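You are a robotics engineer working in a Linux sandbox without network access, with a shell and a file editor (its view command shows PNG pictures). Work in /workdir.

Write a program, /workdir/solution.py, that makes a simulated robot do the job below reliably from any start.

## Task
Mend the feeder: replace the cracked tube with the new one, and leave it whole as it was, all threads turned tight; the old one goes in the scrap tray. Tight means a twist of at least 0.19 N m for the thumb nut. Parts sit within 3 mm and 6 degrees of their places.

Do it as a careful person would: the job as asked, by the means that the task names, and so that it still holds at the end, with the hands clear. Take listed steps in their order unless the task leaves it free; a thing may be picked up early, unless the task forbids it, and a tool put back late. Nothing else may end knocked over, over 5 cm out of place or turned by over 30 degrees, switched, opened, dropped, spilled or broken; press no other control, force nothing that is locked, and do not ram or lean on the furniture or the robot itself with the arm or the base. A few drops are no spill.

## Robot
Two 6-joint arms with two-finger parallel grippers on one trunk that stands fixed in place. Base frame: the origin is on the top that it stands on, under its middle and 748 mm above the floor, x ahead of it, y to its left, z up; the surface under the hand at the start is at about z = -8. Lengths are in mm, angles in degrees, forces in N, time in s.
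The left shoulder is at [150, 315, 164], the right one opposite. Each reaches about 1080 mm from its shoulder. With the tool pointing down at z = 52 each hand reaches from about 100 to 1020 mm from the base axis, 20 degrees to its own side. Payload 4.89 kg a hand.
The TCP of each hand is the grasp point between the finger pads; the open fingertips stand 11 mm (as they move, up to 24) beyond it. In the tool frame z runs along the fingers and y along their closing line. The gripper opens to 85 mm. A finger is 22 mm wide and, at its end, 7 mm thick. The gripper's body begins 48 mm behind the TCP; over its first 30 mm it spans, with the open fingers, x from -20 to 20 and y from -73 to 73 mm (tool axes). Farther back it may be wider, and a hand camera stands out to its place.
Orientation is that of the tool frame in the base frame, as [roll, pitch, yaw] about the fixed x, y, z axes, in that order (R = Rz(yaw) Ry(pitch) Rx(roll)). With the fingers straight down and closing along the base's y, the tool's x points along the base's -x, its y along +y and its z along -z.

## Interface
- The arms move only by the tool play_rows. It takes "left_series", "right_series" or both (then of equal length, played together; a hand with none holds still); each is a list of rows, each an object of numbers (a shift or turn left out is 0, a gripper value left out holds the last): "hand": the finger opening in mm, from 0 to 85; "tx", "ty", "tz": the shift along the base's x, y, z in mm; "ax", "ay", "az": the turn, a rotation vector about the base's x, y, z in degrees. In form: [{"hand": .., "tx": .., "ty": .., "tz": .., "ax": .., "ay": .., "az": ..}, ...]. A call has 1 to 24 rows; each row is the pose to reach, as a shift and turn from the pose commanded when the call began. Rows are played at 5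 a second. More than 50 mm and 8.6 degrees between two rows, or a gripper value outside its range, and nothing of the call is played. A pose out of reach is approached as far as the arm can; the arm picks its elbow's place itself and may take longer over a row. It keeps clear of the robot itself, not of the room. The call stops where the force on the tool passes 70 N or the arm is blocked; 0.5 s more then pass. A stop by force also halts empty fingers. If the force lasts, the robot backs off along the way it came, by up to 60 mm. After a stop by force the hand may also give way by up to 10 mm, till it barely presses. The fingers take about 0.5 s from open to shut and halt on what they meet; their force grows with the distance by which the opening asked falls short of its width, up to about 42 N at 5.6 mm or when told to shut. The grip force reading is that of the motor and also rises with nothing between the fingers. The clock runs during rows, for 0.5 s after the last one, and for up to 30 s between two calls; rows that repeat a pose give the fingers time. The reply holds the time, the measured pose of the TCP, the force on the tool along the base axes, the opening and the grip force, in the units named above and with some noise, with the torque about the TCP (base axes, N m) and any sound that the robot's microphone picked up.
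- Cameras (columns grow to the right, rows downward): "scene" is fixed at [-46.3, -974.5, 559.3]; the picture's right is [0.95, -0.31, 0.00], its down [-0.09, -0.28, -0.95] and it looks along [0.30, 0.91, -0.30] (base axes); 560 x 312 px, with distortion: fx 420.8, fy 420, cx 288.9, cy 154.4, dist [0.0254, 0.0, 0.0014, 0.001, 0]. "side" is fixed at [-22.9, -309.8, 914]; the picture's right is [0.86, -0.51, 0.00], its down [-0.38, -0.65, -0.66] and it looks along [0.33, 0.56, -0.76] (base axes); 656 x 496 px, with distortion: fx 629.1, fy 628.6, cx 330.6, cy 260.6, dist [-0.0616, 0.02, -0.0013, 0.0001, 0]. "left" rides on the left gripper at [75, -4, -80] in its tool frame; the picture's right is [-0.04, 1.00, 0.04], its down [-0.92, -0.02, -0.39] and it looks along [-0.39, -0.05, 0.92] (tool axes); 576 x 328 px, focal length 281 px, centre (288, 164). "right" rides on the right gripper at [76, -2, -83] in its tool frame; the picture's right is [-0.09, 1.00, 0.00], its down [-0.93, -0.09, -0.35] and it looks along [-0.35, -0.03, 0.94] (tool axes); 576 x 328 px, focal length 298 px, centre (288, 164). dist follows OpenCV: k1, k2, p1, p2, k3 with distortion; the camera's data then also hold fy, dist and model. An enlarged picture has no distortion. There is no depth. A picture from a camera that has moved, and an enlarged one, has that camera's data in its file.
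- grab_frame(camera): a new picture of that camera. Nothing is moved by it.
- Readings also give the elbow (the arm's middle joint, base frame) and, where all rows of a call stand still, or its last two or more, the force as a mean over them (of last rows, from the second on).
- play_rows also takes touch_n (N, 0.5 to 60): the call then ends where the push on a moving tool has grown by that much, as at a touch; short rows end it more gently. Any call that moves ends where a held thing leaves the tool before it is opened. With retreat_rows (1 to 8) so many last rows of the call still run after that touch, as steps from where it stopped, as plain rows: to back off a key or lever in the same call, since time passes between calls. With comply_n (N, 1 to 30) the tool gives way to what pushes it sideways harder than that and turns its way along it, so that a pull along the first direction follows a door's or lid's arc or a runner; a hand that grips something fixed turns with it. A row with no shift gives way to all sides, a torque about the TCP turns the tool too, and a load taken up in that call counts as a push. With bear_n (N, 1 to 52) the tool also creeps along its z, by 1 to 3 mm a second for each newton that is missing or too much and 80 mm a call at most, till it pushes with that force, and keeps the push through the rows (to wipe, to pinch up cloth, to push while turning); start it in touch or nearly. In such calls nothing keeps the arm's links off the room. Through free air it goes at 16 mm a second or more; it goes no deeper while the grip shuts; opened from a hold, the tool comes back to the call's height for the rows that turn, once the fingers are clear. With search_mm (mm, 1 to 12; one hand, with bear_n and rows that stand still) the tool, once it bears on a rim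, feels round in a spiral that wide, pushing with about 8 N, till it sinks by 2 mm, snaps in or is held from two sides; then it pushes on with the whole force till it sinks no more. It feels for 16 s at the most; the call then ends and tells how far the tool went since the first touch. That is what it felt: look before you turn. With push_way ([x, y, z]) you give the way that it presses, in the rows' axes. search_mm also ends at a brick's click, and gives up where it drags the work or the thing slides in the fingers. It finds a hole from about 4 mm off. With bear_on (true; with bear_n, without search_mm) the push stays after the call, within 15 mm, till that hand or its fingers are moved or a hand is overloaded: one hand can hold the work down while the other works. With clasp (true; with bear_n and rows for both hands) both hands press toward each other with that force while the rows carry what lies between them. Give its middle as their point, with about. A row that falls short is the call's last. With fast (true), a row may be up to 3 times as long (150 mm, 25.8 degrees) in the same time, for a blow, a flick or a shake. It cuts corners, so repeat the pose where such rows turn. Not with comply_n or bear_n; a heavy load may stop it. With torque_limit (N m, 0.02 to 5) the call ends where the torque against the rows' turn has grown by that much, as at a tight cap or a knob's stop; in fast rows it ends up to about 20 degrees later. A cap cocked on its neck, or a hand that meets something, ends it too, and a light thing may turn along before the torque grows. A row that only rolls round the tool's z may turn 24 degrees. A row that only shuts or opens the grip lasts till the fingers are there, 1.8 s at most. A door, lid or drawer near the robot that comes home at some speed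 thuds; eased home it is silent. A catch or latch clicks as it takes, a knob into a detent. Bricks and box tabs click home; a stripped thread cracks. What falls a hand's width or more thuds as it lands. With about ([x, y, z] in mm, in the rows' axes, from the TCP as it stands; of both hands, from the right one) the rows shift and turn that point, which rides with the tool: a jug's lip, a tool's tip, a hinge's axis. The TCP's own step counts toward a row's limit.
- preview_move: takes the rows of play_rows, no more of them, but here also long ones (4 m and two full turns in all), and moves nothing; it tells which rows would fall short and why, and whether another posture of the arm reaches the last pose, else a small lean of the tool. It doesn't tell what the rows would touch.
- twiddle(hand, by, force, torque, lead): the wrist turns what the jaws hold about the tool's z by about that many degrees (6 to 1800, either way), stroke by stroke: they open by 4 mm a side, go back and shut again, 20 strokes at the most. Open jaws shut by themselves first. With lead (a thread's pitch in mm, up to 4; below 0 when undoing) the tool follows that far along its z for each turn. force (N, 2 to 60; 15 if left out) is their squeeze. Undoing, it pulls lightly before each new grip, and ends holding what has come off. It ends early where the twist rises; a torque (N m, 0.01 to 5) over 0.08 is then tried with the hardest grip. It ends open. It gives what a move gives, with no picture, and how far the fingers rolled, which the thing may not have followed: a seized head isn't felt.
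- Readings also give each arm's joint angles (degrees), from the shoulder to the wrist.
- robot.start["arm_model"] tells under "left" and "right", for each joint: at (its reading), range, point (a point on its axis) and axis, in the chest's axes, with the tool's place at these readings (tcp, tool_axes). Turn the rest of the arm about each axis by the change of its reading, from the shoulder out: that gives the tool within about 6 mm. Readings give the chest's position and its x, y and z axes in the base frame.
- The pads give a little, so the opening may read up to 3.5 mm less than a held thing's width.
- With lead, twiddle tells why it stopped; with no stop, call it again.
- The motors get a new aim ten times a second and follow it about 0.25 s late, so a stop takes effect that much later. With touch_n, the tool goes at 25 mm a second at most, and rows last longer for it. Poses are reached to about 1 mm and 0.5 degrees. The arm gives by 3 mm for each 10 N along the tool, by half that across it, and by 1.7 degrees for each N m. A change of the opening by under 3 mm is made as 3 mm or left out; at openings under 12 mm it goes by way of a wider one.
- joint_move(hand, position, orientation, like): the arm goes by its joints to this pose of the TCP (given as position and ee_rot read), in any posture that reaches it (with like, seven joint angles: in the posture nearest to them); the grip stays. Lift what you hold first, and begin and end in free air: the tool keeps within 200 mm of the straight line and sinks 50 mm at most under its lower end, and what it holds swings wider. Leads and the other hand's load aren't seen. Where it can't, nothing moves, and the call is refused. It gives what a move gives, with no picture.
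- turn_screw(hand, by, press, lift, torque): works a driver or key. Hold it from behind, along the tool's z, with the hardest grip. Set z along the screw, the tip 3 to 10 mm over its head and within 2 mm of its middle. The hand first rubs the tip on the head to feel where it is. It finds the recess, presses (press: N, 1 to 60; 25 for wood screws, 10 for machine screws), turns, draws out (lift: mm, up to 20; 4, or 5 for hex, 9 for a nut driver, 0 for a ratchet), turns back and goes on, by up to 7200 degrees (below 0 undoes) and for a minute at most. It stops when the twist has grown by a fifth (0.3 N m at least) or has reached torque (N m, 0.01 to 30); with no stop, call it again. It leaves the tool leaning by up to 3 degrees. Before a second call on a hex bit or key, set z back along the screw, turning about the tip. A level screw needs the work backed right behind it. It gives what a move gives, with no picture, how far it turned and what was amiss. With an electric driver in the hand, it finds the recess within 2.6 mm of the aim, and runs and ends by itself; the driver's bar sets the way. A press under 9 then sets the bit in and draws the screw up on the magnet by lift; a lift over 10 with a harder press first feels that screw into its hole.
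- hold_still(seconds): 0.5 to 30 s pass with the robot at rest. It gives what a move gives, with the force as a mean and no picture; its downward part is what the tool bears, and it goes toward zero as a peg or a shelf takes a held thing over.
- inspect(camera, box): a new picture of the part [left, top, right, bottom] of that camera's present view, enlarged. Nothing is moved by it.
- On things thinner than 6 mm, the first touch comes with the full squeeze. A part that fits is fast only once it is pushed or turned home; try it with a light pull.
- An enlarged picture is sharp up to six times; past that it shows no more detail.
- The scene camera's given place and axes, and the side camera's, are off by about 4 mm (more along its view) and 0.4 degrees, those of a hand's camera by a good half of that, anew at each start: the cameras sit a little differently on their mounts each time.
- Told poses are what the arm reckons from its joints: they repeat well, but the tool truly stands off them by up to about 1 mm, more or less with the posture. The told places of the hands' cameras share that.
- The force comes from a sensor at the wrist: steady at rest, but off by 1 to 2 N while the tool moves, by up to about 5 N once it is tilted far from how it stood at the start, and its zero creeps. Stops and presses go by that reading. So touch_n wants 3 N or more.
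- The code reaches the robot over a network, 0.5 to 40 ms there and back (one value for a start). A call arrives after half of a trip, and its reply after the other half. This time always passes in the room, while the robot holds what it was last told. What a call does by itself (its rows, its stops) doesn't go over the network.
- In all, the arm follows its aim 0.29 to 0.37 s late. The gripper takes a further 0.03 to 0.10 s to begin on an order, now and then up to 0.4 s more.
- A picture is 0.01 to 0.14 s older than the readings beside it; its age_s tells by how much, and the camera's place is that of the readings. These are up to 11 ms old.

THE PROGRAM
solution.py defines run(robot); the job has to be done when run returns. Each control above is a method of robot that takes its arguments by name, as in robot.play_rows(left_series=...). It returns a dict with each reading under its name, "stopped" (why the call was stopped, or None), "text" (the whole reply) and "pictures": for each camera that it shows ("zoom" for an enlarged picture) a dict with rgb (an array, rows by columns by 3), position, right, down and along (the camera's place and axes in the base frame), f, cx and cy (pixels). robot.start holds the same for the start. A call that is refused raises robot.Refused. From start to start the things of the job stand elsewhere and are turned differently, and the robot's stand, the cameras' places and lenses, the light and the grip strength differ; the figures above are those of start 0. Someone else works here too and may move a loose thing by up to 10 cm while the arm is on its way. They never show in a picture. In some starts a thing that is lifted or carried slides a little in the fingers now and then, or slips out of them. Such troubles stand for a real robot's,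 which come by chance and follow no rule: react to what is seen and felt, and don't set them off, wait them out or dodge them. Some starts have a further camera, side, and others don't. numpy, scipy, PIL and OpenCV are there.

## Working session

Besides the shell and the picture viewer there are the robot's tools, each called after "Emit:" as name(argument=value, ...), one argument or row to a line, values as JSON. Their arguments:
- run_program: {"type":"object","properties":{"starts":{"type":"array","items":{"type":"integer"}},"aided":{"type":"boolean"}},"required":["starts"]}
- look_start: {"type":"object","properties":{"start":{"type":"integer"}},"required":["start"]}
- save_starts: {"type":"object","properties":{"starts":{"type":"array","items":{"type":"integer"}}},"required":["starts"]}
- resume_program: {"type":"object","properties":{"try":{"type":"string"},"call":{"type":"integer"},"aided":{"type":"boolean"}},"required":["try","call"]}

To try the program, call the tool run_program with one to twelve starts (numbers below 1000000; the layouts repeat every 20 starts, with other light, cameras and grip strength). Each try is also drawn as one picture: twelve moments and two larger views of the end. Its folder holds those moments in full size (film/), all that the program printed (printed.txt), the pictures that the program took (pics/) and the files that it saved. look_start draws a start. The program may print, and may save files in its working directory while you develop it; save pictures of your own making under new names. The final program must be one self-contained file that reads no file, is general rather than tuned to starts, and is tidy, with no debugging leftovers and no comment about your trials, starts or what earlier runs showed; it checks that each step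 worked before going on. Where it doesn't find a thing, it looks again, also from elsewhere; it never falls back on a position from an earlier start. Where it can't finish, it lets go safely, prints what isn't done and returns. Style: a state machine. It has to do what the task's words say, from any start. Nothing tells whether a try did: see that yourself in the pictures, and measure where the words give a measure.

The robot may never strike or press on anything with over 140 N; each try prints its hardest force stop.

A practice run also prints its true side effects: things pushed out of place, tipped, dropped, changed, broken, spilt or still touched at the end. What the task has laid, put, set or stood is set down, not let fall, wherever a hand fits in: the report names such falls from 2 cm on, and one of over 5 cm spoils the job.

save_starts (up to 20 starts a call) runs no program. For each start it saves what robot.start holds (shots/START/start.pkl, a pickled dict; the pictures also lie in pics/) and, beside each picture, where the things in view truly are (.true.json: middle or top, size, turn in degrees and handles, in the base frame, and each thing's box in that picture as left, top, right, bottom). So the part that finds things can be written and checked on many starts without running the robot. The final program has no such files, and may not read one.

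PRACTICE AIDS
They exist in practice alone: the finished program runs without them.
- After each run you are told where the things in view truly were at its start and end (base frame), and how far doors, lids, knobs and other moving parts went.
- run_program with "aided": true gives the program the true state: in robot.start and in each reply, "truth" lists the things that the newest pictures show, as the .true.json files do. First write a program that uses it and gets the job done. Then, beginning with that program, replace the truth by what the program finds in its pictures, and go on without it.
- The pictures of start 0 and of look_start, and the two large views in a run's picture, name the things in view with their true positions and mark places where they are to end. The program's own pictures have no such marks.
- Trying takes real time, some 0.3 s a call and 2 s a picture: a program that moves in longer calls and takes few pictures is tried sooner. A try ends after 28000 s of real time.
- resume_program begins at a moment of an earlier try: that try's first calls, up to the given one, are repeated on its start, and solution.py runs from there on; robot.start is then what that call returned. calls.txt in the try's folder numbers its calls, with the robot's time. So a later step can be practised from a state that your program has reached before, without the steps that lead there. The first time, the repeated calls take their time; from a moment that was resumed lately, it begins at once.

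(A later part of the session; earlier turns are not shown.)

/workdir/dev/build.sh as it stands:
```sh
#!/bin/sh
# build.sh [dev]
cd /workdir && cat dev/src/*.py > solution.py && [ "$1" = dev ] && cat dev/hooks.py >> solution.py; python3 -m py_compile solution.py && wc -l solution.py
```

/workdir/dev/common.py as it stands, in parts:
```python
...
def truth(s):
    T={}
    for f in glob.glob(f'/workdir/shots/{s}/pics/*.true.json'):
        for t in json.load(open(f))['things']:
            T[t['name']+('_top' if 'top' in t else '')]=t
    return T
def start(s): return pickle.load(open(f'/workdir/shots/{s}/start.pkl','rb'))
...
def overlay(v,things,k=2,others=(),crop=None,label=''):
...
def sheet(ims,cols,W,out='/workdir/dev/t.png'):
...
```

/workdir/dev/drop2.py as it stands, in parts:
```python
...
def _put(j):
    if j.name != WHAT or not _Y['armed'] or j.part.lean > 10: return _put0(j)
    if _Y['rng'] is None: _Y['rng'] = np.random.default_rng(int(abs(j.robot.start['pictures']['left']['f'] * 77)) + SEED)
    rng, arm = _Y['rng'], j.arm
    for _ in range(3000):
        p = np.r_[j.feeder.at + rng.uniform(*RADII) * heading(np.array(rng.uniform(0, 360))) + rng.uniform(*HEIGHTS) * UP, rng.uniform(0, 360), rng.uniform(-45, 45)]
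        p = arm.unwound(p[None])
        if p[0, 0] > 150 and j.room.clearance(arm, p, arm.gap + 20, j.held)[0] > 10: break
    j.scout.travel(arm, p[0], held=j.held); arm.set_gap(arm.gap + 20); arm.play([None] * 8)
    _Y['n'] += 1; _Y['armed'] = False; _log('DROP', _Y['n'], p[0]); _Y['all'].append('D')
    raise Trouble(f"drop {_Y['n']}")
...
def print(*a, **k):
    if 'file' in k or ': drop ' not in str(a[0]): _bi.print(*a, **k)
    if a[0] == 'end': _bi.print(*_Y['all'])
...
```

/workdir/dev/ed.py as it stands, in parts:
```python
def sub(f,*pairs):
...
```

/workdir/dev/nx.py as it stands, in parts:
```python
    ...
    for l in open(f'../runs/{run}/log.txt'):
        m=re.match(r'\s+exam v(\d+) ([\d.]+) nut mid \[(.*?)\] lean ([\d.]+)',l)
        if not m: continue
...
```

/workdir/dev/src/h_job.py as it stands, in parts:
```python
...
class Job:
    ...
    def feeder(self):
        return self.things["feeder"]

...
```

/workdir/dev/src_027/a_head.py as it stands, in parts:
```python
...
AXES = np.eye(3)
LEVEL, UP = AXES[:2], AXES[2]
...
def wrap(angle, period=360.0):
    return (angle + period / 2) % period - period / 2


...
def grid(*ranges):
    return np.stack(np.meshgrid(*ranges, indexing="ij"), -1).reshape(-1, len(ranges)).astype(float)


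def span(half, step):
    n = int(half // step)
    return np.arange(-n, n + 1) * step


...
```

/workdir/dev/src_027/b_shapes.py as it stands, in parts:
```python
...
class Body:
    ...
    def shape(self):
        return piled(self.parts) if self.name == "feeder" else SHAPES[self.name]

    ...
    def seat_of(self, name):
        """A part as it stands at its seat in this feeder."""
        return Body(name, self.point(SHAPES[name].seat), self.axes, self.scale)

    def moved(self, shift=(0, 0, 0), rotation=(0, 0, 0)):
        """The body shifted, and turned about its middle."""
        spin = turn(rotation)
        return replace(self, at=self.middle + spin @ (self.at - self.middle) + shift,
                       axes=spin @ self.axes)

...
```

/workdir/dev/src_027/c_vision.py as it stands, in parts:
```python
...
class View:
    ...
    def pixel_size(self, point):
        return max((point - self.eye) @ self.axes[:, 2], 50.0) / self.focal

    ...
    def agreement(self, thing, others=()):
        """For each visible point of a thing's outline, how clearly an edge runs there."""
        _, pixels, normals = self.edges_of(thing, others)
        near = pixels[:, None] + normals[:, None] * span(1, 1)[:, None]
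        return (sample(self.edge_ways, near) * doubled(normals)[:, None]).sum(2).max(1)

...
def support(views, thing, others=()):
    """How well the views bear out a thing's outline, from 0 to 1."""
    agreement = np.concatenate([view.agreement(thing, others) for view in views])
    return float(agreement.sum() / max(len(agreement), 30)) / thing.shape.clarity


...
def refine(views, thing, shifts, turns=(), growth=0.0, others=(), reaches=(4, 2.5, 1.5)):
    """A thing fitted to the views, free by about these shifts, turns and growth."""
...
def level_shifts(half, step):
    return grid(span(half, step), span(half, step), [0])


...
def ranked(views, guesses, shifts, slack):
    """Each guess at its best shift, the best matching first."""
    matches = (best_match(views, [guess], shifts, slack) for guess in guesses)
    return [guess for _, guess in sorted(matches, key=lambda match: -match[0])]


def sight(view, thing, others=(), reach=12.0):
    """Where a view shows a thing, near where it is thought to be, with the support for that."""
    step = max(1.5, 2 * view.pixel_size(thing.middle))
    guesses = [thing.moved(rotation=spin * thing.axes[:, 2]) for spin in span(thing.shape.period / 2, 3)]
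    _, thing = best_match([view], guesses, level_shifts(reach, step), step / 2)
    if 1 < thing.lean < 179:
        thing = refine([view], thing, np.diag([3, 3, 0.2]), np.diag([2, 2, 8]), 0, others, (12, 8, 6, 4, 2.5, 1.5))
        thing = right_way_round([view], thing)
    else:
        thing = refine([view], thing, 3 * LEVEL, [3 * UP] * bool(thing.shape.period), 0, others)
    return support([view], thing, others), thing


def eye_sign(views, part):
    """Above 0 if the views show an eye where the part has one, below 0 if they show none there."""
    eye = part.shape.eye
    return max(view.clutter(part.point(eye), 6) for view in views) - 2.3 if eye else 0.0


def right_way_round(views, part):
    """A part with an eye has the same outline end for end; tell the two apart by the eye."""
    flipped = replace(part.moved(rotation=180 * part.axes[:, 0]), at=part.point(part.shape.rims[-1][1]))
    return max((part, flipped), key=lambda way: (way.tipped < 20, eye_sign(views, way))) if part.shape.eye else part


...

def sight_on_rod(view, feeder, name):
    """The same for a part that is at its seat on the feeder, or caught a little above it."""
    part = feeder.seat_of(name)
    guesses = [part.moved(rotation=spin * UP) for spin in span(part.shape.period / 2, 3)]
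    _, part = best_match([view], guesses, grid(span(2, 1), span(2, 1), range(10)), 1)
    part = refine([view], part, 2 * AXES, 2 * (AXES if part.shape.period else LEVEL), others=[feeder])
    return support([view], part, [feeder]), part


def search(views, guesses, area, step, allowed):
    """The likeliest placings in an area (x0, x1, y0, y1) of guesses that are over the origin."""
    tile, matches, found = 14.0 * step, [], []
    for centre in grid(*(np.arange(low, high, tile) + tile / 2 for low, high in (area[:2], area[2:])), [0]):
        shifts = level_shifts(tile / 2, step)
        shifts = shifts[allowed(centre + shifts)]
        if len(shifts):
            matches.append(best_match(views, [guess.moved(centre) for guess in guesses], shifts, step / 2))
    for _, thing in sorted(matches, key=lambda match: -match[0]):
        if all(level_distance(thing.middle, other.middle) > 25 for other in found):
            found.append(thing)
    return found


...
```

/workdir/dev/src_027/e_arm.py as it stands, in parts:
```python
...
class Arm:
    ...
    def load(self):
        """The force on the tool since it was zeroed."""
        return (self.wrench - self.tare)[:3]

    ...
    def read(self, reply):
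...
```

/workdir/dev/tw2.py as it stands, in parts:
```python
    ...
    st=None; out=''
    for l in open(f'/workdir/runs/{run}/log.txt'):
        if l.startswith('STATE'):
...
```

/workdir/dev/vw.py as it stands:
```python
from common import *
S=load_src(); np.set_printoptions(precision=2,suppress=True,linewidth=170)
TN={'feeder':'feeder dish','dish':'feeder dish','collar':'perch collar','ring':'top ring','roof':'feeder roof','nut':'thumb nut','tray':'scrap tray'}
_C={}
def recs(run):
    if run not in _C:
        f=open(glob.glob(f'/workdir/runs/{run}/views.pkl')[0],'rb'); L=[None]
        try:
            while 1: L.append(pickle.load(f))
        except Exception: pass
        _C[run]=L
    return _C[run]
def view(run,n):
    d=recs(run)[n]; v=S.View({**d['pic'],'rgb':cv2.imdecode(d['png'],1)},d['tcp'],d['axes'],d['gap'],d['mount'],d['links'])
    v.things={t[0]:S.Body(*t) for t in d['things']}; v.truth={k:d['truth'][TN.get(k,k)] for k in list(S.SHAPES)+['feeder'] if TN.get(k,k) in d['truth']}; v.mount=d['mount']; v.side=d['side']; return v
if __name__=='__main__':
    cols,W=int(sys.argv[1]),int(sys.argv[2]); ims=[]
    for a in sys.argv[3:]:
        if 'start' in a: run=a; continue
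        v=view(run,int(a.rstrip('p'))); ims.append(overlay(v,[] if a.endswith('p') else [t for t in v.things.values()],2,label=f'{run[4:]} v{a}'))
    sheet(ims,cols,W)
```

```bash
cd /workdir/dev; awk '/STATE leave_mounted collar/{p=1} /STATE mount short/{exit} p' ../runs/027_start102/log.txt | grep -E "STATE (aim|mount|turn)|onrod.*collar|seated F|sight.*collar" | sed 's/  */ /g; s/array//g' | cut -c1-130; grep -h "seated False" ../runs/02[367]_*/log.txt | sed 's/  */ /g' | awk '{print}' | cut -c1-70 | head -20
```

```text
 onrod v37 0.72 collar mid [188.2 72.3 74.8] lean 0.5 yaw -65 
STATE aim short tube #213 t377
 onrod v38 0.68 collar mid [187.5 71.9 75. ] lean 0.3 yaw -143 
 sight v39 0.77 collar mid [187.9 72. 75. ] lean 0.0 yaw -63 moved [0.4 0.1 0. ] 
STATE aim collar #229 t404
 sight v42 0.89 collar mid [ 285. -151.5 8.4] lean 0.0 yaw -64 moved [-0.2 -1. 0. ] 
STATE mount collar #237 t418
 onrod v45 0.72 collar mid [188.6 72.7 74.5] lean 0.3 yaw -64 
STATE aim short tube #247 t436
 onrod v46 0.68 collar mid [187.8 72.3 74.7] lean 0.1 yaw -59 
 sight v47 0.76 collar mid [188.3 72.9 74.7] lean 0.0 yaw -62 moved [0.5 0.6 0. ] 
STATE aim collar #263 t464
 sight v50 0.88 collar mid [ 284.2 -151.9 8.4] lean 0.0 yaw -60 moved [-0.6 -2.1 0. ] 
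STATE mount collar #271 t477
 onrod v53 0.71 collar mid [188. 73. 74.8] lean 0.5 yaw -64 
STATE aim short tube #281 t496
 onrod v54 0.75 collar mid [187.9 72.9 75.2] lean 0.5 yaw -63 
 seated False nut off [ 123.5 -30.1 -176.3] lean 87.5 rod [233. 80.1 -
 seated False nut off [ 123.5 -30.1 -176.3] lean 87.5 rod [233. 80.1 -
 seated False nut off [ 123.5 -30.1 -176.3] lean 87.5 rod [233. 80.1 -
 seated False nut off [ 123.5 -30.1 -176.3] lean 87.5 rod [233. 80.1 -
```

```bash
cd /workdir/dev; cat > ny6.py <<'E'
from vw import *
IM=[]
for n in (37,38,46):
    v=view('027_start102',n); f=v.things['feeder']; f=S.replace(f,parts=f.parts[:2]); s,p=S.sight_on_rod(v,f,'collar'); q=f.seat_of('collar')
    q=S.refine([v],q,2*S.AXES,2*S.AXES,others=[f])
    print(n,s,p.yaw,f.yaw,S.support([v],q,[f]),q.yaw,len(v.agreement(p,[f])),len(v.agreement(q,[f])))
    IM.append(overlay(v,[p],1,label=str(n)))
sheet(IM,3,500)
E
python3 ny6.py; grep -h "onrod.*collar" ../runs/02[2367]_*/log.txt | wc -l;  grep -c "STATE turn_true" ../runs/02[367]_*/log.txt | grep -v ":0"
```

```text
37 0.7165600929414353 -64.66217125458856 -64.5 0.7227911709750612 -64.72411786055214 274 275
38 0.6754018787367091 -142.8365326015553 -64.5 0.7547047113019455 -64.32766066024955 303 302
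46 0.7337645999509125 -61.74577433233698 -64.5 0.7584306279464562 -63.64365952568952 303 302
105
../runs/023_start78/log.txt:1
../runs/023_start83/log.txt:1
../runs/023_start89/log.txt:1
../runs/026_start95/log.txt:1
../runs/027_start103/log.txt:1
../runs/027_start109/log.txt:1
../runs/027_start112/log.txt:1
```

View /workdir/dev/t.png

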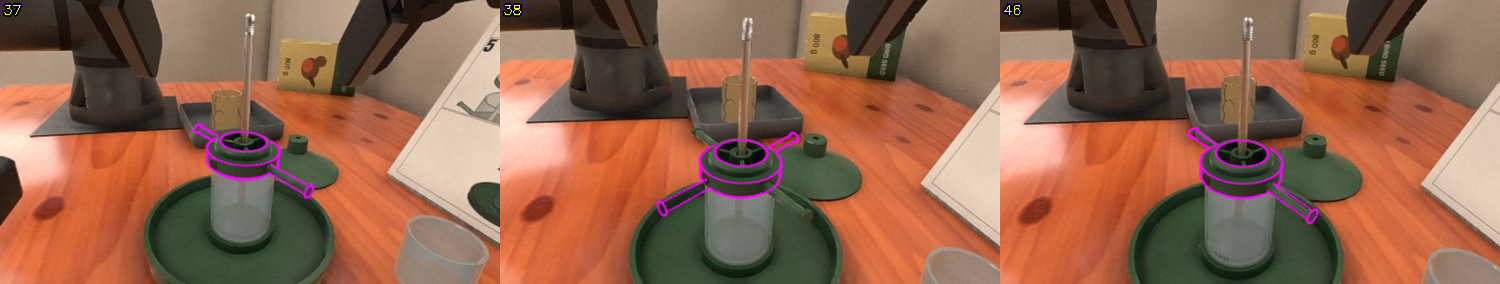

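```bash
cd /workdir/dev; python3 - <<'E'
from ed import sub
sub('src/c_vision.py',
('def sight(view, thing, others=(), reach=12.0):','def eye_sign'),
'''def spun(thing):
    """A thing in all the turns about its axis that can be told apart."""
    return [thing.moved(rotation=spin * thing.axes[:, 2]) for spin in span(thing.shape.period / 2, 3)]


def best_supported(view, things, others):
    return max(((support([view], thing, others), thing) for thing in things), key=lambda sighting: sighting[0])


def sight(view, thing, others=(), reach=12.0):
    """Where a view shows a thing, near where it is thought to be, with the support for that."""
    step = max(1.5, 2 * view.pixel_size(thing.middle))
    guesses = ranked([view], spun(thing), level_shifts(reach, step), step / 2)[:6]

    def fitted(guess):
        if not 1 < thing.lean < 179:
            return refine([view], guess, 3 * LEVEL, [3 * UP] * bool(thing.shape.period), 0, others)
        lying = refine([view], guess, np.diag([3, 3, 0.2]), np.diag([2, 2, 8]), 0, others, (12, 8, 6, 4, 2.5, 1.5))
        return right_way_round([view], lying)

    return best_supported(view, map(fitted, guesses), others)


def sight_on_rod(view, feeder, name):
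    """The same for a part that is at its seat on the feeder, or caught a little above it."""
    part = feeder.seat_of(name)
    guesses = [part, *ranked([view], spun(part), grid(span(2, 1), span(2, 1), range(10)), 1)[:6]]
    turns = 2 * (AXES if part.shape.period else LEVEL)
    fits = [refine([view], guess, 2 * AXES, turns, others=[feeder]) for guess in guesses]
    return best_supported(view, fits, [feeder])


''')
s=open('src/c_vision.py').read(); i=s.rindex('def sight_on_rod'); j=s.index('def search(',i); open('src/c_vision.py','w').write(s[:i]+s[j:])
E
cat > ny7.py <<'E'
from vw import *
import re,vw
D={}
for f in sorted(glob.glob('/workdir/runs/02[67]_*/log.txt')):
    run=f.split('/')[3]; vw._C.clear()
    for l in open(f):
        m=re.search(r'(onrod|sight) v(\d+) (\S+) (.*?) mid \[(.*?)\] lean (\S+) yaw (\S+)',l)
        if not m or (m[1]=='sight' and m[4]!='collar'): continue
        v=view(run,int(m[2])); name=m[4]; mid=np.array(m[5].split(),float)
        if m[1]=='onrod':
            f0=v.things['feeder']; f0=S.sight(v,f0,[t for t in v.things.values() if t.name!='feeder'])[1]; f0=S.replace(f0,parts=f0.parts[:-1]); s,p=S.sight_on_rod(v,f0,name)
        else: s,p=S.sight(v,v.things[name],[t for t in v.things.values() if t.name!=name])
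        dy=S.wrap(p.yaw-float(m[7]),180); d=p.middle-mid
        D.setdefault((m[1],name),[]).append([s-float(m[3]),abs(dy),np.abs(d).max()])
        if abs(dy)>2 or np.abs(d).max()>1.5: print(run[-3:],m[1],m[2],name,m[3],round(s,2),d,round(dy,1),round(p.lean,1),m[6])
for k,v in D.items(): print(k,len(v),np.mean(v,0))
E
time python3 ny7.py
```

```text
t99 sight 43 collar 0.16 0.18 [-0.82 -5.72 -0.02] -9.8 0.0 0.0
102 onrod 38 collar 0.68 0.75 [ 0.06 -0.01  0.14] 79.4 0.5 0.3
102 onrod 46 collar 0.68 0.76 [-0.01 -0.21  0.17] -4.2 0.1 0.1
102 sight 47 collar 0.76 0.78 [0.02 0.05 0.02] -2.1 0.0 0.0
103 onrod 49 short tube 1.08 1.11 [-1.42  1.79 -3.67] -0.0 3.1 0.5
110 onrod 45 short tube 1.12 1.12 [-1.47  2.13 -3.43] -0.0 2.9 0.7
111 sight 34 collar 0.83 0.84 [0.01 0.04 0.01] -2.1 0.0 0.0
('sight', 'collar') 58 [0.   0.62 0.15]
('onrod', 'new tube') 51 [0.   0.28 0.12]
('onrod', 'collar') 59 [0.   1.73 0.2 ]
('onrod', 'short tube') 48 [0.   0.27 0.26]
('onrod', 'ring') 50 [-0.    0.28  0.12]
('onrod', 'roof') 50 [-0.    0.27  0.05]
real	0m57.708s
user	0m57.515s
sys	0m0.290s
```

```bash
cd /workdir/dev; python3 - <<'E'
from ed import sub
sub('src/c_vision.py','[part, *ranked([view], spun(part), grid(span(2, 1), span(2, 1), range(10)), 1)[:6]]','ranked([view], spun(part), grid(span(2, 1), span(2, 1), range(10)), 1)[:12]')
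E
python3 ny7.py; python3 - <<'E'
import re,glob,numpy as np
D={}
for f in sorted(glob.glob('/workdir/runs/02[2367]_*/log.txt')):
    for l in open(f):
        m=re.search(r'seated \w+ (.*?) off \[(.*?)\] lean (\S+)',l)
        if m and float(m[3])<30: o=np.array(m[2].split(),float); D.setdefault(m[1],[]).append([np.hypot(*o[:2]),o[2],float(m[3])])
for k,v in D.items(): v=np.array(v); print(k,len(v),v.min(0).round(1),v.max(0).round(1))
E
```

```text
t99 sight 43 collar 0.16 0.18 [-0.82 -5.72 -0.02] -9.8 0.0 0.0
102 onrod 38 collar 0.68 0.75 [ 0.06 -0.01  0.14] 79.4 0.5 0.3
102 onrod 46 collar 0.68 0.76 [-0.01 -0.21  0.17] -4.2 0.1 0.1
102 sight 47 collar 0.76 0.78 [0.02 0.05 0.02] -2.1 0.0 0.0
111 sight 34 collar 0.83 0.84 [0.01 0.04 0.01] -2.1 0.0 0.0
('sight', 'collar') 58 [0.   0.62 0.15]
('onrod', 'new tube') 51 [-0.    0.28  0.08]
('onrod', 'collar') 59 [0.  1.7 0.2]
('onrod', 'short tube') 48 [-0.    0.27  0.08]
('onrod', 'ring') 50 [-0.    0.28  0.1 ]
('onrod', 'roof') 50 [-0.    0.27  0.05]
nut 62 [ 0.  -1.8  0.1] [0.1 0.9 0.4]
```

```bash
cd /workdir/dev; python3 - <<'E' > /tmp/what.txt
from common import *
W=['roof','ring','short tube','collar']
print("_W=",{round(start(s)['pictures']['left']['f'],3):W[s%4] for s in range(8,20)})
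E
cat /tmp/what.txt; sed 's/rng.uniform(-45, 45)\]/np.clip(arm.pose[4] + rng.uniform(-15, 15), -55, 55)]/' drop2.py > drop3.py; cat /tmp/what.txt >> drop3.py; cat >> drop3.py <<'E'
SEED=0; DROPS=5; FINISH=False; RADII=(30,150); HEIGHTS=(80,240)
_run0 = run
def run(robot):
    global WHAT
    WHAT = _W[round(robot.start['pictures']['left']['f'], 3)]; print(WHAT); _run0(robot)
E
./build.sh dev; cat drop3.py >> ../solution.py
```

```text
_W= {309.2: 'roof', 296.6: 'ring', 278.0: 'short tube', 304.2: 'collar', 308.8: 'roof', 289.5: 'ring', 261.1: 'short tube', 296.3: 'collar', 264.9: 'roof', 301.8: 'ring', 316.5: 'short tube', 263.7: 'collar'}
1931 solution.py
```

Emit:
run_program(
  starts=[8,9,10,11,12,13,14,15,16,17,18,19],
  aided=true,
)

```text
start 8: the program ran to its end; ended at 1555 s after 1272 calls; force stops 0; side effects: none; picture: runs/028_start8/film.png
truly, at the start (base frame, mm): feeder dish middle [253.0, 155.0, 87.0], turned -124.0 degrees; new tube middle [208.0, -33.0, 25.0], turned 84.0 degrees; perch collar middle [253.0, 155.0, 78.0], turned -124.0 degrees; short tube middle [253.0, 155.0, 104.0], turned -124.0 degrees; feeder roof middle [253.0, 155.0, 145.0], turned -124.0 degrees; thumb nut middle [253.0, 155.0, 181.0], turned -124.0 degrees; cracked tube middle [253.0, 155.0, 43.0], turned -124.0 degrees; scrap tray top [346.0, 361.0, 0.0], turned -102.0 degrees; scrap tray middle [346.0, 361.0, 9.0], turned -102.0 degrees; leaflet middle [520.0, -46.0, 121.0], turned -108.0 degrees; bird seed carton middle [713.0, 507.0, 88.0], turned -146.0 degrees
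truly, at the end (base frame, mm): feeder dish middle [253.0, 155.0, 87.0], turned -124.0 degrees; new tube middle [208.0, -33.0, 25.0], turned 84.0 degrees; perch collar middle [253.0, 155.0, 78.0], turned -124.0 degrees; short tube middle [253.0, 155.0, 104.0], turned -124.0 degrees; top ring middle [253.0, 155.0, 126.0], turned -124.0 degrees; feeder roof middle [301.0, 76.0, 41.0], turned -21.0 degrees; thumb nut middle [310.0, 24.0, 11.0], turned -50.0 degrees; cracked tube middle [253.0, 155.0, 43.0], turned -124.0 degrees; scrap tray top [346.0, 361.0, 0.0], turned -102.0 degrees
roof
review: the nut is nowhere to be seen
review: the nut is nowhere to be seen
review: the nut is nowhere to be seen
review: the nut is nowhere to be seen
Not done: the new tube is not mounted; the roof is not mounted; the nut is not mounted; the cracked tube is not in the tray; the nut has not been tightened
end 1555.4 1272 1155
D

start 9: the program ran to its end; ended at 707 s after 473 calls; force stops 0; side effects: none; picture: runs/028_start9/film.png
truly, at the start (base frame, mm): feeder dish middle [272.0, -60.0, 78.0], turned -102.0 degrees; new tube middle [192.0, -200.0, 21.0], turned 110.0 degrees; perch collar middle [272.0, -60.0, 70.0], turned -102.0 degrees; short tube middle [272.0, -60.0, 94.0], turned -102.0 degrees; feeder roof middle [272.0, -60.0, 133.0], turned -102.0 degrees; thumb nut middle [272.0, -60.0, 166.0], turned -102.0 degrees; cracked tube middle [272.0, -60.0, 38.0], turned -102.0 degrees; scrap tray top [351.0, 146.0, -3.0], turned -81.0 degrees; leaflet middle [616.0, -84.0, 134.0], turned -80.0 degrees; scrap tray middle [351.0, 146.0, 8.0], turned -81.0 degrees
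truly, at the end (base frame, mm): feeder dish middle [271.0, -61.0, 78.0], turned -102.0 degrees; new tube middle [192.0, -200.0, 21.0], turned 110.0 degrees; perch collar middle [271.0, -61.0, 70.0], turned -102.0 degrees; short tube middle [271.0, -61.0, 94.0], turned -103.0 degrees; top ring middle [234.0, 75.0, 0.0], turned 157.0 degrees; feeder roof middle [129.0, 103.0, 13.0], turned -99.0 degrees; thumb nut middle [283.0, -200.0, 7.0], turned -55.0 degrees; cracked tube middle [271.0, -61.0, 38.0], turned -102.0 degrees; scrap tray top [351.0, 146.0, -3.0], turned -81.0 degrees; scrap tray middle [351.0, 146.0, 8.0], turned -81.0 degrees; leaflet middle [616.0, -84.0, 134.0], turned -80.0 degrees; bird seed carton middle [548.0, 357.0, 24.0], turned -56.0 degrees
ring
lift: the part slipped out of the fingers
lift: the part slipped out of the fingers
end 706.9 473 188
D ok D ok D ok D ok D ok

start 10: the program ran to its end; ended at 2168 s after 1570 calls; force stops 0; side effects: none; picture: runs/028_start10/film.png
truly, at the start (base frame, mm): feeder dish middle [185.0, 264.0, 82.0], turned -90.0 degrees; new tube middle [183.0, 24.0, 24.0], turned -73.0 degrees; perch collar middle [185.0, 264.0, 74.0], turned -90.0 degrees; short tube middle [185.0, 264.0, 98.0], turned -90.0 degrees; feeder roof middle [186.0, 264.0, 138.0], turned -90.0 degrees; thumb nut middle [185.0, 264.0, 171.0], turned -90.0 degrees; cracked tube middle [186.0, 264.0, 41.0], turned -90.0 degrees; scrap tray top [265.0, 467.0, 1.0], turned -97.0 degrees; leaflet middle [516.0, 112.0, 138.0], turned -94.0 degrees
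truly, at the end (base frame, mm): feeder dish middle [176.0, 152.0, 89.0], turned -87.0 degrees; new tube middle [183.0, 24.0, 24.0], turned -73.0 degrees; perch collar middle [177.0, 152.0, 81.0], turned -61.0 degrees; short tube middle [291.0, 294.0, 16.0], turned 158.0 degrees; top ring middle [253.0, 137.0, 5.0], turned -112.0 degrees; feeder roof middle [61.0, 77.0, 16.0], turned -95.0 degrees; thumb nut middle [310.0, 200.0, 10.0], turned -37.0 degrees; cracked tube middle [180.0, 152.0, 49.0], turned -88.0 degrees; scrap tray top [265.0, 467.0, 1.0], turned -96.0 degrees
short tube
pick: the fingers did not close on the short tube
pick: the short tube is not where it was
lift: the part slipped out of the fingers
review: the ring is nowhere to be seen
review: the ring is nowhere to be seen
review: the ring is nowhere to be seen
review: the ring is nowhere to be seen
Not done: the new tube is not mounted; the short tube is not mounted; the ring is not mounted; the roof is not mounted; the nut is not mounted; the cracked tube is not in the tray; the nut has not been tightened
end 2168.4 1570 1321
D ok D ok D

start 11: the program ran to its end; ended at 389 s after 250 calls; force stops 0; side effects: none; picture: runs/028_start11/film.png
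truly, at the start (base frame, mm): feeder dish middle [346.0, -65.0, 88.0], turned -143.0 degrees; new tube middle [246.0, -275.0, 27.0], turned -136.0 degrees; perch collar middle [346.0, -65.0, 80.0], turned -143.0 degrees; short tube middle [346.0, -65.0, 105.0], turned -143.0 degrees; feeder roof middle [346.0, -65.0, 147.0], turned -143.0 degrees; thumb nut middle [346.0, -65.0, 182.0], turned -143.0 degrees; cracked tube middle [346.0, -65.0, 45.0], turned -143.0 degrees; scrap tray top [279.0, 198.0, 2.0], turned -72.0 degrees; leaflet middle [568.0, 64.0, 137.0], turned -73.0 degrees
truly, at the end (base frame, mm): feeder dish middle [346.0, -65.0, 88.0], turned -143.0 degrees; new tube middle [346.0, -65.0, 45.0], turned -98.0 degrees; perch collar middle [323.0, 36.0, 8.0], turned 14.0 degrees; short tube middle [260.0, 51.0, 18.0], turned -144.0 degrees; top ring middle [335.0, -200.0, 4.0], turned -144.0 degrees; feeder roof middle [186.0, -100.0, 18.0], turned -144.0 degrees; thumb nut middle [361.0, 75.0, 12.0], turned -107.0 degrees; cracked tube middle [277.0, 200.0, 31.0], turned -143.0 degrees; scrap tray top [279.0, 198.0, 2.0], turned -72.0 degrees
collar
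choose: neither arm has room to move the collar
choose: neither arm has room to move the collar
choose: neither arm has room to move the collar
choose: neither arm has room to move the collar
Not done: the collar is not mounted; the short tube is not mounted; the ring is not mounted; the roof is not mounted; the nut is not mounted; the nut has not been tightened
end 380.6 250 77
D ok

start 12: the program ran to its end; ended at 296 s after 195 calls; force stops 0; side effects: none; picture: runs/028_start12/film.png
truly, at the start (base frame, mm): feeder dish middle [303.0, -14.0, 85.0], turned -81.0 degrees; new tube middle [280.0, -199.0, 26.0], turned 98.0 degrees; perch collar middle [303.0, -14.0, 77.0], turned -81.0 degrees; short tube middle [303.0, -14.0, 101.0], turned -81.0 degrees; feeder roof middle [303.0, -14.0, 141.0], turned -81.0 degrees; thumb nut middle [303.0, -14.0, 175.0], turned -81.0 degrees; cracked tube middle [303.0, -14.0, 43.0], turned -81.0 degrees; scrap tray top [273.0, 330.0, 2.0], turned -82.0 degrees; bird seed carton middle [628.0, 501.0, 82.0], turned -92.0 degrees; leaflet middle [554.0, 57.0, 138.0], turned -94.0 degrees
truly, at the end (base frame, mm): feeder dish middle [305.0, -12.0, 85.0], turned -79.0 degrees; new tube middle [282.0, -201.0, 26.0], turned 98.0 degrees; perch collar middle [305.0, -12.0, 77.0], turned -79.0 degrees; short tube middle [305.0, -12.0, 101.0], turned -79.0 degrees; top ring middle [305.0, -12.0, 122.0], turned -79.0 degrees; feeder roof middle [248.0, -140.0, 43.0], turned 137.0 degrees; thumb nut middle [285.0, 125.0, 12.0], turned -5.0 degrees; cracked tube middle [305.0, -12.0, 43.0], turned -79.0 degrees; scrap tray top [273.0, 330.0, 2.0], turned -82.0 degrees
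roof
pick: the hand met something on its way to the roof
pick: the hand met something on its way to the roof
pick: the hand met something on its way to the roof
lift: the roof is stuck
pick: the hand met something on its way to the roof
Not done: the new tube is not mounted; the roof is not mounted; the nut is not mounted; the cracked tube is not in the tray; the nut has not been tightened
end 296.0 195 55
D

start 13: the program ran to its end; ended at 641 s after 456 calls; force stops 0; side effects: none; picture: runs/028_start13/film.png
truly, at the start (base frame, mm): feeder dish middle [225.0, 90.0, 80.0], turned -82.0 degrees; new tube middle [372.0, 34.0, 22.0], turned 40.0 degrees; perch collar middle [225.0, 90.0, 72.0], turned -82.0 degrees; short tube middle [225.0, 90.0, 96.0], turned -82.0 degrees; feeder roof middle [225.0, 90.0, 135.0], turned -82.0 degrees; thumb nut middle [225.0, 90.0, 168.0], turned -82.0 degrees; cracked tube middle [225.0, 90.0, 39.0], turned -82.0 degrees; scrap tray top [341.0, 359.0, -2.0], turned -114.0 degrees; leaflet middle [578.0, 54.0, 127.0], turned -90.0 degrees; bird seed carton middle [625.0, 542.0, 89.0], turned -57.0 degrees
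truly, at the end (base frame, mm): feeder dish middle [225.0, 90.0, 80.0], turned -82.0 degrees; new tube middle [439.0, 62.0, 22.0], turned 93.0 degrees; perch collar middle [225.0, 90.0, 72.0], turned -82.0 degrees; short tube middle [225.0, 90.0, 96.0], turned -82.0 degrees; top ring middle [158.0, -39.0, 1.0], turned 133.0 degrees; feeder roof middle [360.0, 174.0, 14.0], turned -82.0 degrees; thumb nut middle [234.0, -48.0, 8.0], turned 14.0 degrees; cracked tube middle [225.0, 90.0, 39.0], turned -82.0 degrees; scrap tray top [341.0, 359.0, -2.0], turned -114.0 degrees
ring
put_aside: the part slipped out of the fingers
put_aside: the part slipped out of the fingers
put_aside: the part slipped out of the fingers
end 639.3 456 194
D ok D ok D ok D ok D ok

start 14: the program ran to its end; ended at 507 s after 374 calls; force stops 0; side effects: none; picture: runs/028_start14/film.png
truly, at the start (base frame, mm): feeder dish middle [319.0, 84.0, 86.0], turned -74.0 degrees; new tube middle [251.0, -93.0, 23.0], turned 100.0 degrees; perch collar middle [319.0, 84.0, 77.0], turned -74.0 degrees; short tube middle [319.0, 84.0, 103.0], turned -74.0 degrees; feeder roof middle [319.0, 84.0, 147.0], turned -74.0 degrees; thumb nut middle [319.0, 84.0, 183.0], turned -74.0 degrees; cracked tube middle [319.0, 84.0, 41.0], turned -74.0 degrees; scrap tray top [337.0, 336.0, -4.0], turned -74.0 degrees; bird seed carton middle [626.0, 619.0, 89.0], turned -98.0 degrees; leaflet middle [599.0, 157.0, 135.0], turned -82.0 degrees
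truly, at the end (base frame, mm): feeder dish middle [320.0, 81.0, 86.0], turned -74.0 degrees; new tube middle [251.0, -93.0, 23.0], turned 100.0 degrees; perch collar middle [320.0, 81.0, 77.0], turned -72.0 degrees; short tube middle [247.0, 173.0, 13.0], turned 64.0 degrees; top ring middle [185.0, 50.0, -1.0], turned -75.0 degrees; feeder roof middle [359.0, -82.0, 13.0], turned -71.0 degrees; thumb nut middle [186.0, 125.0, 7.0], turned 7.0 degrees; cracked tube middle [321.0, 82.0, 41.0], turned -73.0 degrees; scrap tray top [337.0, 336.0, -4.0], turned -74.0 degrees
short tube
end 505.4 374 148
D ok D ok D ok D ok D ok

start 15: the program ran to its end; ended at 482 s after 304 calls; force stops 0; side effects: none; picture: runs/028_start15/film.png
truly, at the start (base frame, mm): feeder dish middle [302.0, 149.0, 78.0], turned -73.0 degrees; new tube middle [229.0, -25.0, 20.0], turned 68.0 degrees; perch collar middle [302.0, 149.0, 69.0], turned -73.0 degrees; short tube middle [302.0, 149.0, 93.0], turned -73.0 degrees; feeder roof middle [302.0, 149.0, 133.0], turned -73.0 degrees; thumb nut middle [302.0, 149.0, 167.0], turned -73.0 degrees; cracked tube middle [302.0, 149.0, 36.0], turned -73.0 degrees; scrap tray top [318.0, 486.0, -4.0], turned -104.0 degrees; bird seed carton middle [564.0, 654.0, 78.0], turned -19.0 degrees; leaflet middle [572.0, 164.0, 128.0], turned -92.0 degrees; scrap tray middle [318.0, 486.0, 6.0], turned -104.0 degrees
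truly, at the end (base frame, mm): feeder dish middle [301.0, 150.0, 78.0], turned -73.0 degrees; new tube middle [301.0, 150.0, 37.0], turned -6.0 degrees; perch collar middle [234.0, 67.0, 2.0], turned 111.0 degrees; short tube middle [209.0, 247.0, 11.0], turned -73.0 degrees; top ring middle [181.0, 78.0, -2.0], turned -72.0 degrees; feeder roof middle [335.0, 300.0, 11.0], turned -72.0 degrees; thumb nut middle [361.0, 25.0, 6.0], turned -68.0 degrees; cracked tube middle [318.0, 482.0, 24.0], turned -48.0 degrees; scrap tray top [318.0, 486.0, -4.0], turned -104.0 degrees
collar
choose: neither arm has room to move the collar
choose: neither arm has room to move the collar
choose: neither arm has room to move the collar
choose: neither arm has room to move the collar
Not done: the collar is not mounted; the short tube is not mounted; the ring is not mounted; the roof is not mounted; the nut is not mounted; the nut has not been tightened
end 476.0 304 102
D ok D ok D ok

start 16: the program ran to its end; ended at 1555 s after 1283 calls; force stops 0; side effects: none; picture: runs/028_start16/film.png
truly, at the start (base frame, mm): feeder dish middle [277.0, 120.0, 94.0], turned -112.0 degrees; new tube middle [258.0, -85.0, 31.0], turned 97.0 degrees; perch collar middle [277.0, 120.0, 85.0], turned -112.0 degrees; short tube middle [277.0, 120.0, 112.0], turned -112.0 degrees; feeder roof middle [277.0, 120.0, 155.0], turned -112.0 degrees; thumb nut middle [277.0, 120.0, 193.0], turned -112.0 degrees; cracked tube middle [277.0, 120.0, 49.0], turned -112.0 degrees; scrap tray top [294.0, 406.0, 4.0], turned -73.0 degrees; bird seed carton middle [566.0, 656.0, 94.0], turned -100.0 degrees; leaflet middle [568.0, 198.0, 136.0], turned -84.0 degrees
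truly, at the end (base frame, mm): feeder dish middle [277.0, 121.0, 94.0], turned -112.0 degrees; new tube middle [258.0, -85.0, 31.0], turned 97.0 degrees; perch collar middle [277.0, 121.0, 85.0], turned -112.0 degrees; short tube middle [277.0, 120.0, 112.0], turned -112.0 degrees; top ring middle [277.0, 120.0, 135.0], turned -112.0 degrees; feeder roof middle [362.0, 5.0, 34.0], turned -64.0 degrees; thumb nut middle [385.0, 25.0, 15.0], turned -67.0 degrees; cracked tube middle [277.0, 121.0, 49.0], turned -112.0 degrees; scrap tray top [294.0, 406.0, 4.0], turned -73.0 degrees
roof
review: the nut is nowhere to be seen
review: the nut is nowhere to be seen
review: the nut is nowhere to be seen
review: the nut is nowhere to be seen
Not done: the new tube is not mounted; the roof is not mounted; the nut is not mounted; the cracked tube is not in the tray; the nut has not been tightened
end 1555.1 1283 1157
D

start 17: the program ran to its end; ended at 770 s after 528 calls; force stops 0; side effects: feeder ring was dropped, not set down; picture: runs/028_start17/film.png
truly, at the start (base frame, mm): feeder dish middle [251.0, -163.0, 87.0], turned -27.0 degrees; new tube middle [92.0, -212.0, 25.0], turned -126.0 degrees; perch collar middle [251.0, -163.0, 78.0], turned -27.0 degrees; short tube middle [251.0, -163.0, 104.0], turned -27.0 degrees; feeder roof middle [251.0, -163.0, 145.0], turned -27.0 degrees; thumb nut middle [251.0, -163.0, 181.0], turned -27.0 degrees; cracked tube middle [251.0, -163.0, 43.0], turned -27.0 degrees; scrap tray top [357.0, 131.0, 0.0], turned -74.0 degrees; leaflet middle [570.0, -223.0, 127.0], turned -84.0 degrees
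truly, at the end (base frame, mm): feeder dish middle [251.0, -163.0, 87.0], turned -27.0 degrees; new tube middle [92.0, -212.0, 25.0], turned -126.0 degrees; perch collar middle [251.0, -164.0, 78.0], turned -21.0 degrees; short tube middle [252.0, -164.0, 104.0], turned -22.0 degrees; top ring middle [368.0, -118.0, 3.0], turned 39.0 degrees; feeder roof middle [235.0, 0.0, 17.0], turned -27.0 degrees; thumb nut middle [360.0, -74.0, 11.0], turned 22.0 degrees; cracked tube middle [250.0, -164.0, 43.0], turned -26.0 degrees; scrap tray top [357.0, 131.0, 0.0], turned -74.0 degrees
ring
put_aside: the part slipped out of the fingers
recover: the left arm was held up: stopped in row 2 (left hand): the held thing left the tool; the commanded pose is now the measured one
lift: the part slipped out of the fingers
lift: the part slipped out of the fingers
end 768.3 528 201
D ok D ok D ok D ok D ok

start 18: the program ran to its end; ended at 781 s after 588 calls; force stops 0; side effects: none; picture: runs/028_start18/film.png
truly, at the start (base frame, mm): feeder dish middle [218.0, 151.0, 91.0], turned -101.0 degrees; new tube middle [210.0, -50.0, 26.0], turned 38.0 degrees; perch collar middle [218.0, 151.0, 81.0], turned -101.0 degrees; short tube middle [218.0, 151.0, 108.0], turned -101.0 degrees; feeder roof middle [218.0, 151.0, 152.0], turned -101.0 degrees; thumb nut middle [218.0, 151.0, 190.0], turned -101.0 degrees; cracked tube middle [218.0, 151.0, 45.0], turned -101.0 degrees; scrap tray top [284.0, 377.0, -2.0], turned -81.0 degrees; leaflet middle [517.0, 161.0, 131.0], turned -87.0 degrees; bird seed carton middle [563.0, 525.0, 58.0], turned 144.0 degrees
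truly, at the end (base frame, mm): feeder dish middle [218.0, 151.0, 91.0], turned -101.0 degrees; new tube middle [210.0, -50.0, 26.0], turned 38.0 degrees; perch collar middle [218.0, 151.0, 81.0], turned -101.0 degrees; short tube middle [388.0, 87.0, 21.0], turned 176.0 degrees; top ring middle [335.0, 251.0, 2.0], turned -105.0 degrees; feeder roof middle [310.0, -99.0, 16.0], turned -100.0 degrees; thumb nut middle [286.0, 22.0, 10.0], turned 56.0 degrees; cracked tube middle [218.0, 151.0, 45.0], turned -101.0 degrees; scrap tray top [284.0, 377.0, -2.0], turned -81.0 degrees
short tube
lift: the part slipped out of the fingers
review: the nut is nowhere to be seen
pick: the fingers did not close on the short tube
pick: the fingers did not close on the short tube
pick: the fingers did not close on the short tube
pick: the fingers did not close on the short tube
Not done: the new tube is not mounted; the short tube is not mounted; the ring is not mounted; the roof is not mounted; the nut is not mounted; the cracked tube is not in the tray; the nut has not been tightened
end 781.5 588 380
D ok D

start 19: the program ran to its end; ended at 485 s after 296 calls; force stops 0; side effects: none; picture: runs/028_start19/film.png
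truly, at the start (base frame, mm): feeder dish middle [298.0, -19.0, 83.0], turned -82.0 degrees; new tube middle [352.0, -344.0, 24.0], turned 67.0 degrees; perch collar middle [298.0, -19.0, 75.0], turned -82.0 degrees; short tube middle [298.0, -19.0, 100.0], turned -82.0 degrees; feeder roof middle [298.0, -19.0, 140.0], turned -82.0 degrees; thumb nut middle [298.0, -19.0, 175.0], turned -82.0 degrees; cracked tube middle [298.0, -19.0, 41.0], turned -82.0 degrees; scrap tray top [252.0, 199.0, -1.0], turned -83.0 degrees; bird seed carton middle [542.0, 383.0, 85.0], turned -34.0 degrees; leaflet middle [551.0, -142.0, 138.0], turned -84.0 degrees
truly, at the end (base frame, mm): feeder dish middle [297.0, -20.0, 83.0], turned -82.0 degrees; new tube middle [352.0, -344.0, 24.0], turned 67.0 degrees; perch collar middle [345.0, 2.0, 21.0], turned -60.0 degrees; short tube middle [384.0, -125.0, 15.0], turned -83.0 degrees; top ring middle [184.0, 50.0, 1.0], turned -83.0 degrees; feeder roof middle [260.0, -175.0, 15.0], turned -82.0 degrees; thumb nut middle [185.0, -100.0, 9.0], turned -37.0 degrees; cracked tube middle [298.0, -20.0, 41.0], turned -77.0 degrees; scrap tray top [252.0, 199.0, -1.0], turned -83.0 degrees
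collar
pick: the hand met something on its way to the collar
pick: the hand met something on its way to the collar
pick: the hand met something on its way to the collar
pick: the hand met something on its way to the collar
Not done: the new tube is not mounted; the collar is not mounted; the short tube is not mounted; the ring is not mounted; the roof is not mounted; the nut is not mounted; the cracked tube is not in the tray; the nut has not been tightened
end 484.9 296 90
D ok D
```

```bash
cd /workdir/dev; cat > ny8.py <<'E'
from vw import *
import re,vw
IM=[]
for s,name in ((8,'roof'),(16,'roof'),(12,'roof'),(11,'collar'),(15,'collar'),(19,'collar'),(10,'short tube'),(18,'short tube')):
    run=f'028_start{s}'; t=open(f'/workdir/runs/{run}/log.txt').read(); t=t[t.rindex('DROP'):]
    n=int(re.search(r'exam v(\d+)',t)[1])-2
    f=open(f'/workdir/runs/{run}/views.pkl','rb')
    for i in range(n): d=pickle.load(f)
    vw._C[run]={n:d}; v=view(run,n); IM.append(overlay(v,[],1,label=f'{s} v{n}')); print(s,v.truth.get(name))
sheet(IM,4,380)
E
python3 ny8.py | cut -c1-150
```

```text
8 {'name': 'feeder roof', 'centre': [301.0, 76.0, 41.0], 'size': [111.0, 111.0, 42.0], 'yaw': -21.0, 'tilt': 5, 'foot_top_z': [13.0, 69.0]}
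16 {'name': 'feeder roof', 'centre': [362.0, 5.0, 34.0], 'size': [116.0, 116.0, 43.0], 'yaw': -64.0, 'tilt': 13, 'foot_top_z': [-4.0, 71.0]}
12 {'name': 'feeder roof', 'centre': [245.0, -140.0, 43.0], 'size': [106.0, 106.0, 40.0], 'yaw': 138.0, 'tilt': 35, 'foot_top_z': [-10.0, 97.0]}
11 {'name': 'perch collar', 'centre': [323.0, 36.0, 8.0], 'size': [127.0, 55.0, 22.0], 'yaw': 14.0, 'tilt': 0, 'foot_top_z': [-2.0, 19.0]}
15 {'name': 'perch collar', 'centre': [234.0, 67.0, 2.0], 'size': [120.0, 53.0, 21.0], 'yaw': 111.0, 'tilt': 0, 'foot_top_z': [-8.0, 12.0]}
19 {'name': 'perch collar', 'centre': [345.0, 2.0, 21.0], 'size': [124.0, 54.0, 21.0], 'yaw': -61.0, 'tilt': 163, 'foot_top_z': [3.0, 39.0]}
10 {'name': 'short tube', 'centre': [291.0, 294.0, 16.0], 'size': [48.0, 47.0, 39.0], 'yaw': 158.0, 'tilt': 180, 'foot_top_z': [-4.0, 36.0]}
18 {'name': 'short tube', 'centre': [395.0, 124.0, 21.0], 'size': [54.0, 52.0, 44.0], 'yaw': 162.0, 'tilt': 90, 'foot_top_z': [-16.0, 58.0]}
```

View /workdir/dev/t.png

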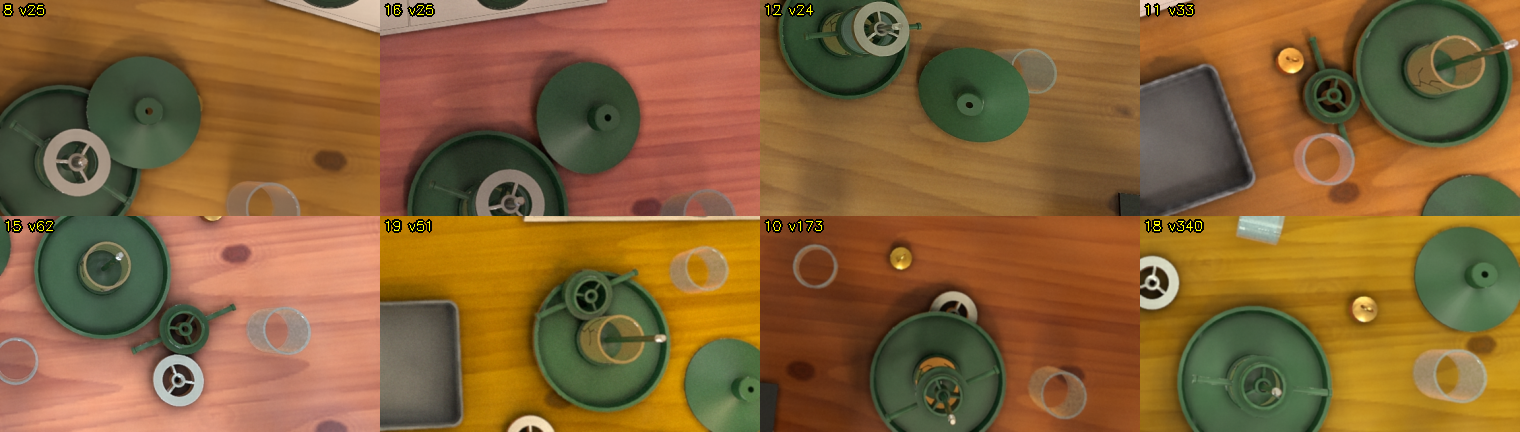

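```bash
cd /workdir/dev
./ev 028_start10 3 22 140 "short" | grep -v "exam v[0-9]* 0.[0-5]"; echo; grep -B9 -m2 "!! play_shifts" ../runs/028_start13/log.txt | grep -v STATE | sed 's/  */ /g; s/array//g' | cut -c1-130;  grep -B7 -m1 "!! play_shifts" ../runs/028_start9/log.txt | grep -v STATE| sed 's/  */ /g; s/array//g' | cut -c1-130
```

```text
DROP 3 [283.6 286.5 76.8 89.2 15.1]
 found feeder [557.5 591.5 78.3] lean 0.0 yaw 0 0.977 TRUE [176, 152, 89] yaw -87.0 tilt 6

 r#75 t120 l set_gap<grip n2 [ 225. 90.5 185.5 -205.9 -0.2] g24.1/44 F[0.5 1. 0.9] M0.00 
 r#76 t123 l roll<turn_nut n14 [225.2 90.4 186.2 122.1 -0.2] g24.1/44 F[0.1 0. 0. ] M-0.04 
 r#77 t124 l nudge<threaded n2 [225.2 90.4 190. 121.9 -0.2] g24.1/43 F[-0.5 -0.5 -0.8] M-0.03 
 r#78 t125 l nudge<threaded n2 [225.2 90.4 186.5 121.9 -0.2] g24.1/44 F[-0.1 0. -0.1] M-0.01 
 r#79 t126 l feel<lift n2 [225.2 90.4 194.6 121.9 -0.2] g24.1/44 F[-0.1 0. -1.5] M-0.01 
 r#80 t127 l lift<<module> n2 [225.4 90.2 208.7 121.9 -0.2] g24.1/44 F[-0.2 0. -1. ] M-0.03 
 r#81 t130 l travel<carry_over n13 [235. -50.5 208.5 30.3 -0.3] g24.1/44 F[ 0.1 0.1 -1.1] M-0.03 
 !! play_shifts Trouble('the part slipped out of the fingers')
--
 r#100 t159 l set_gap<grip n2 [271.4 -9. 21. -67. -45. ] g24.1/38 F[0.4 0.2 0. ] M0.01 
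 r#101 t160 l feel<lift n2 [271.3 -8.9 28.8 -67. -44.9] g24.1/38 F[ 0.4 0.4 -1.1] M0.01 
 r#102 t161 l lift<<module> n3 [271.2 -9. 53.8 -67.1 -44.6] g24.1/39 F[ 0.3 0.3 -1.2] M0.04 
 r#103 t163 l travel<carry_over n3 [270.9 -8.7 128.8 -67.1 -44.6] g24.1/38 F[ 0.1 0.1 -1.5] M0.01 
 r#104 t166 l travel<carry_over n12 [404.4 112.7 89. -67.5 43.7] g24.1/38 F[3.6 0.1 1.3] M-0.01 
 gauge v25 nut mid [410.4 100.2 78.2] lean 0.5 yaw -157 change(tool) [0.3 0.8 0.3] TRUE [410.0, 99.0, 78.0] yaw -3.0 tilt 0
 r#106 t166 l set_down<put_aside n1 [404.4 112.7 89. -67.5 43.5] g24.1/38 F[3.5 0.4 1.3] M-0.03 
 !! play_shifts Trouble('the part slipped out of the fingers')
 seated False ring off [ 70.6 -72. -115.3] lean 180.0 rod [272.3 -61. -7.2] TRUE [342.0, -133.0, 0.0] yaw 171.0 tilt 180
 r#148 t233 r set_gap<travel n2 [ 304.9 -230.1 654.3 0.1 -11.2] g74.5/0 F[ 0.1 0.4 -0.2] M-0.05 
 r#149 t237 r travel<pick n16 [ 358. -175.5 88.4 109.9 29.9] g74.5/0 F[-0.2 0.2 0.6] M0.04 
 sight v32 0.81 ring mid [ 342.9 -133.8 -0.7] lean 180.0 yaw -1 moved [-0. -0.9 0. ] TRUE [342.0, -133.0, 0.0] yaw 171.0 tilt 180
 r#151 t241 r feel<reach_for n17 [ 344.9 -138.6 18.6 109.9 29.8] g74.5/0 F[-0.5 0.7 1.1] M0.04 
 r#152 t244 r set_gap<grip n2 [ 345.6 -139.4 21.9 109.9 29.7] g47.5/18 F[-1.6 -4.1 11.5] M-0.05 
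 !! play_shifts Trouble('the part slipped out of the fingers')
```

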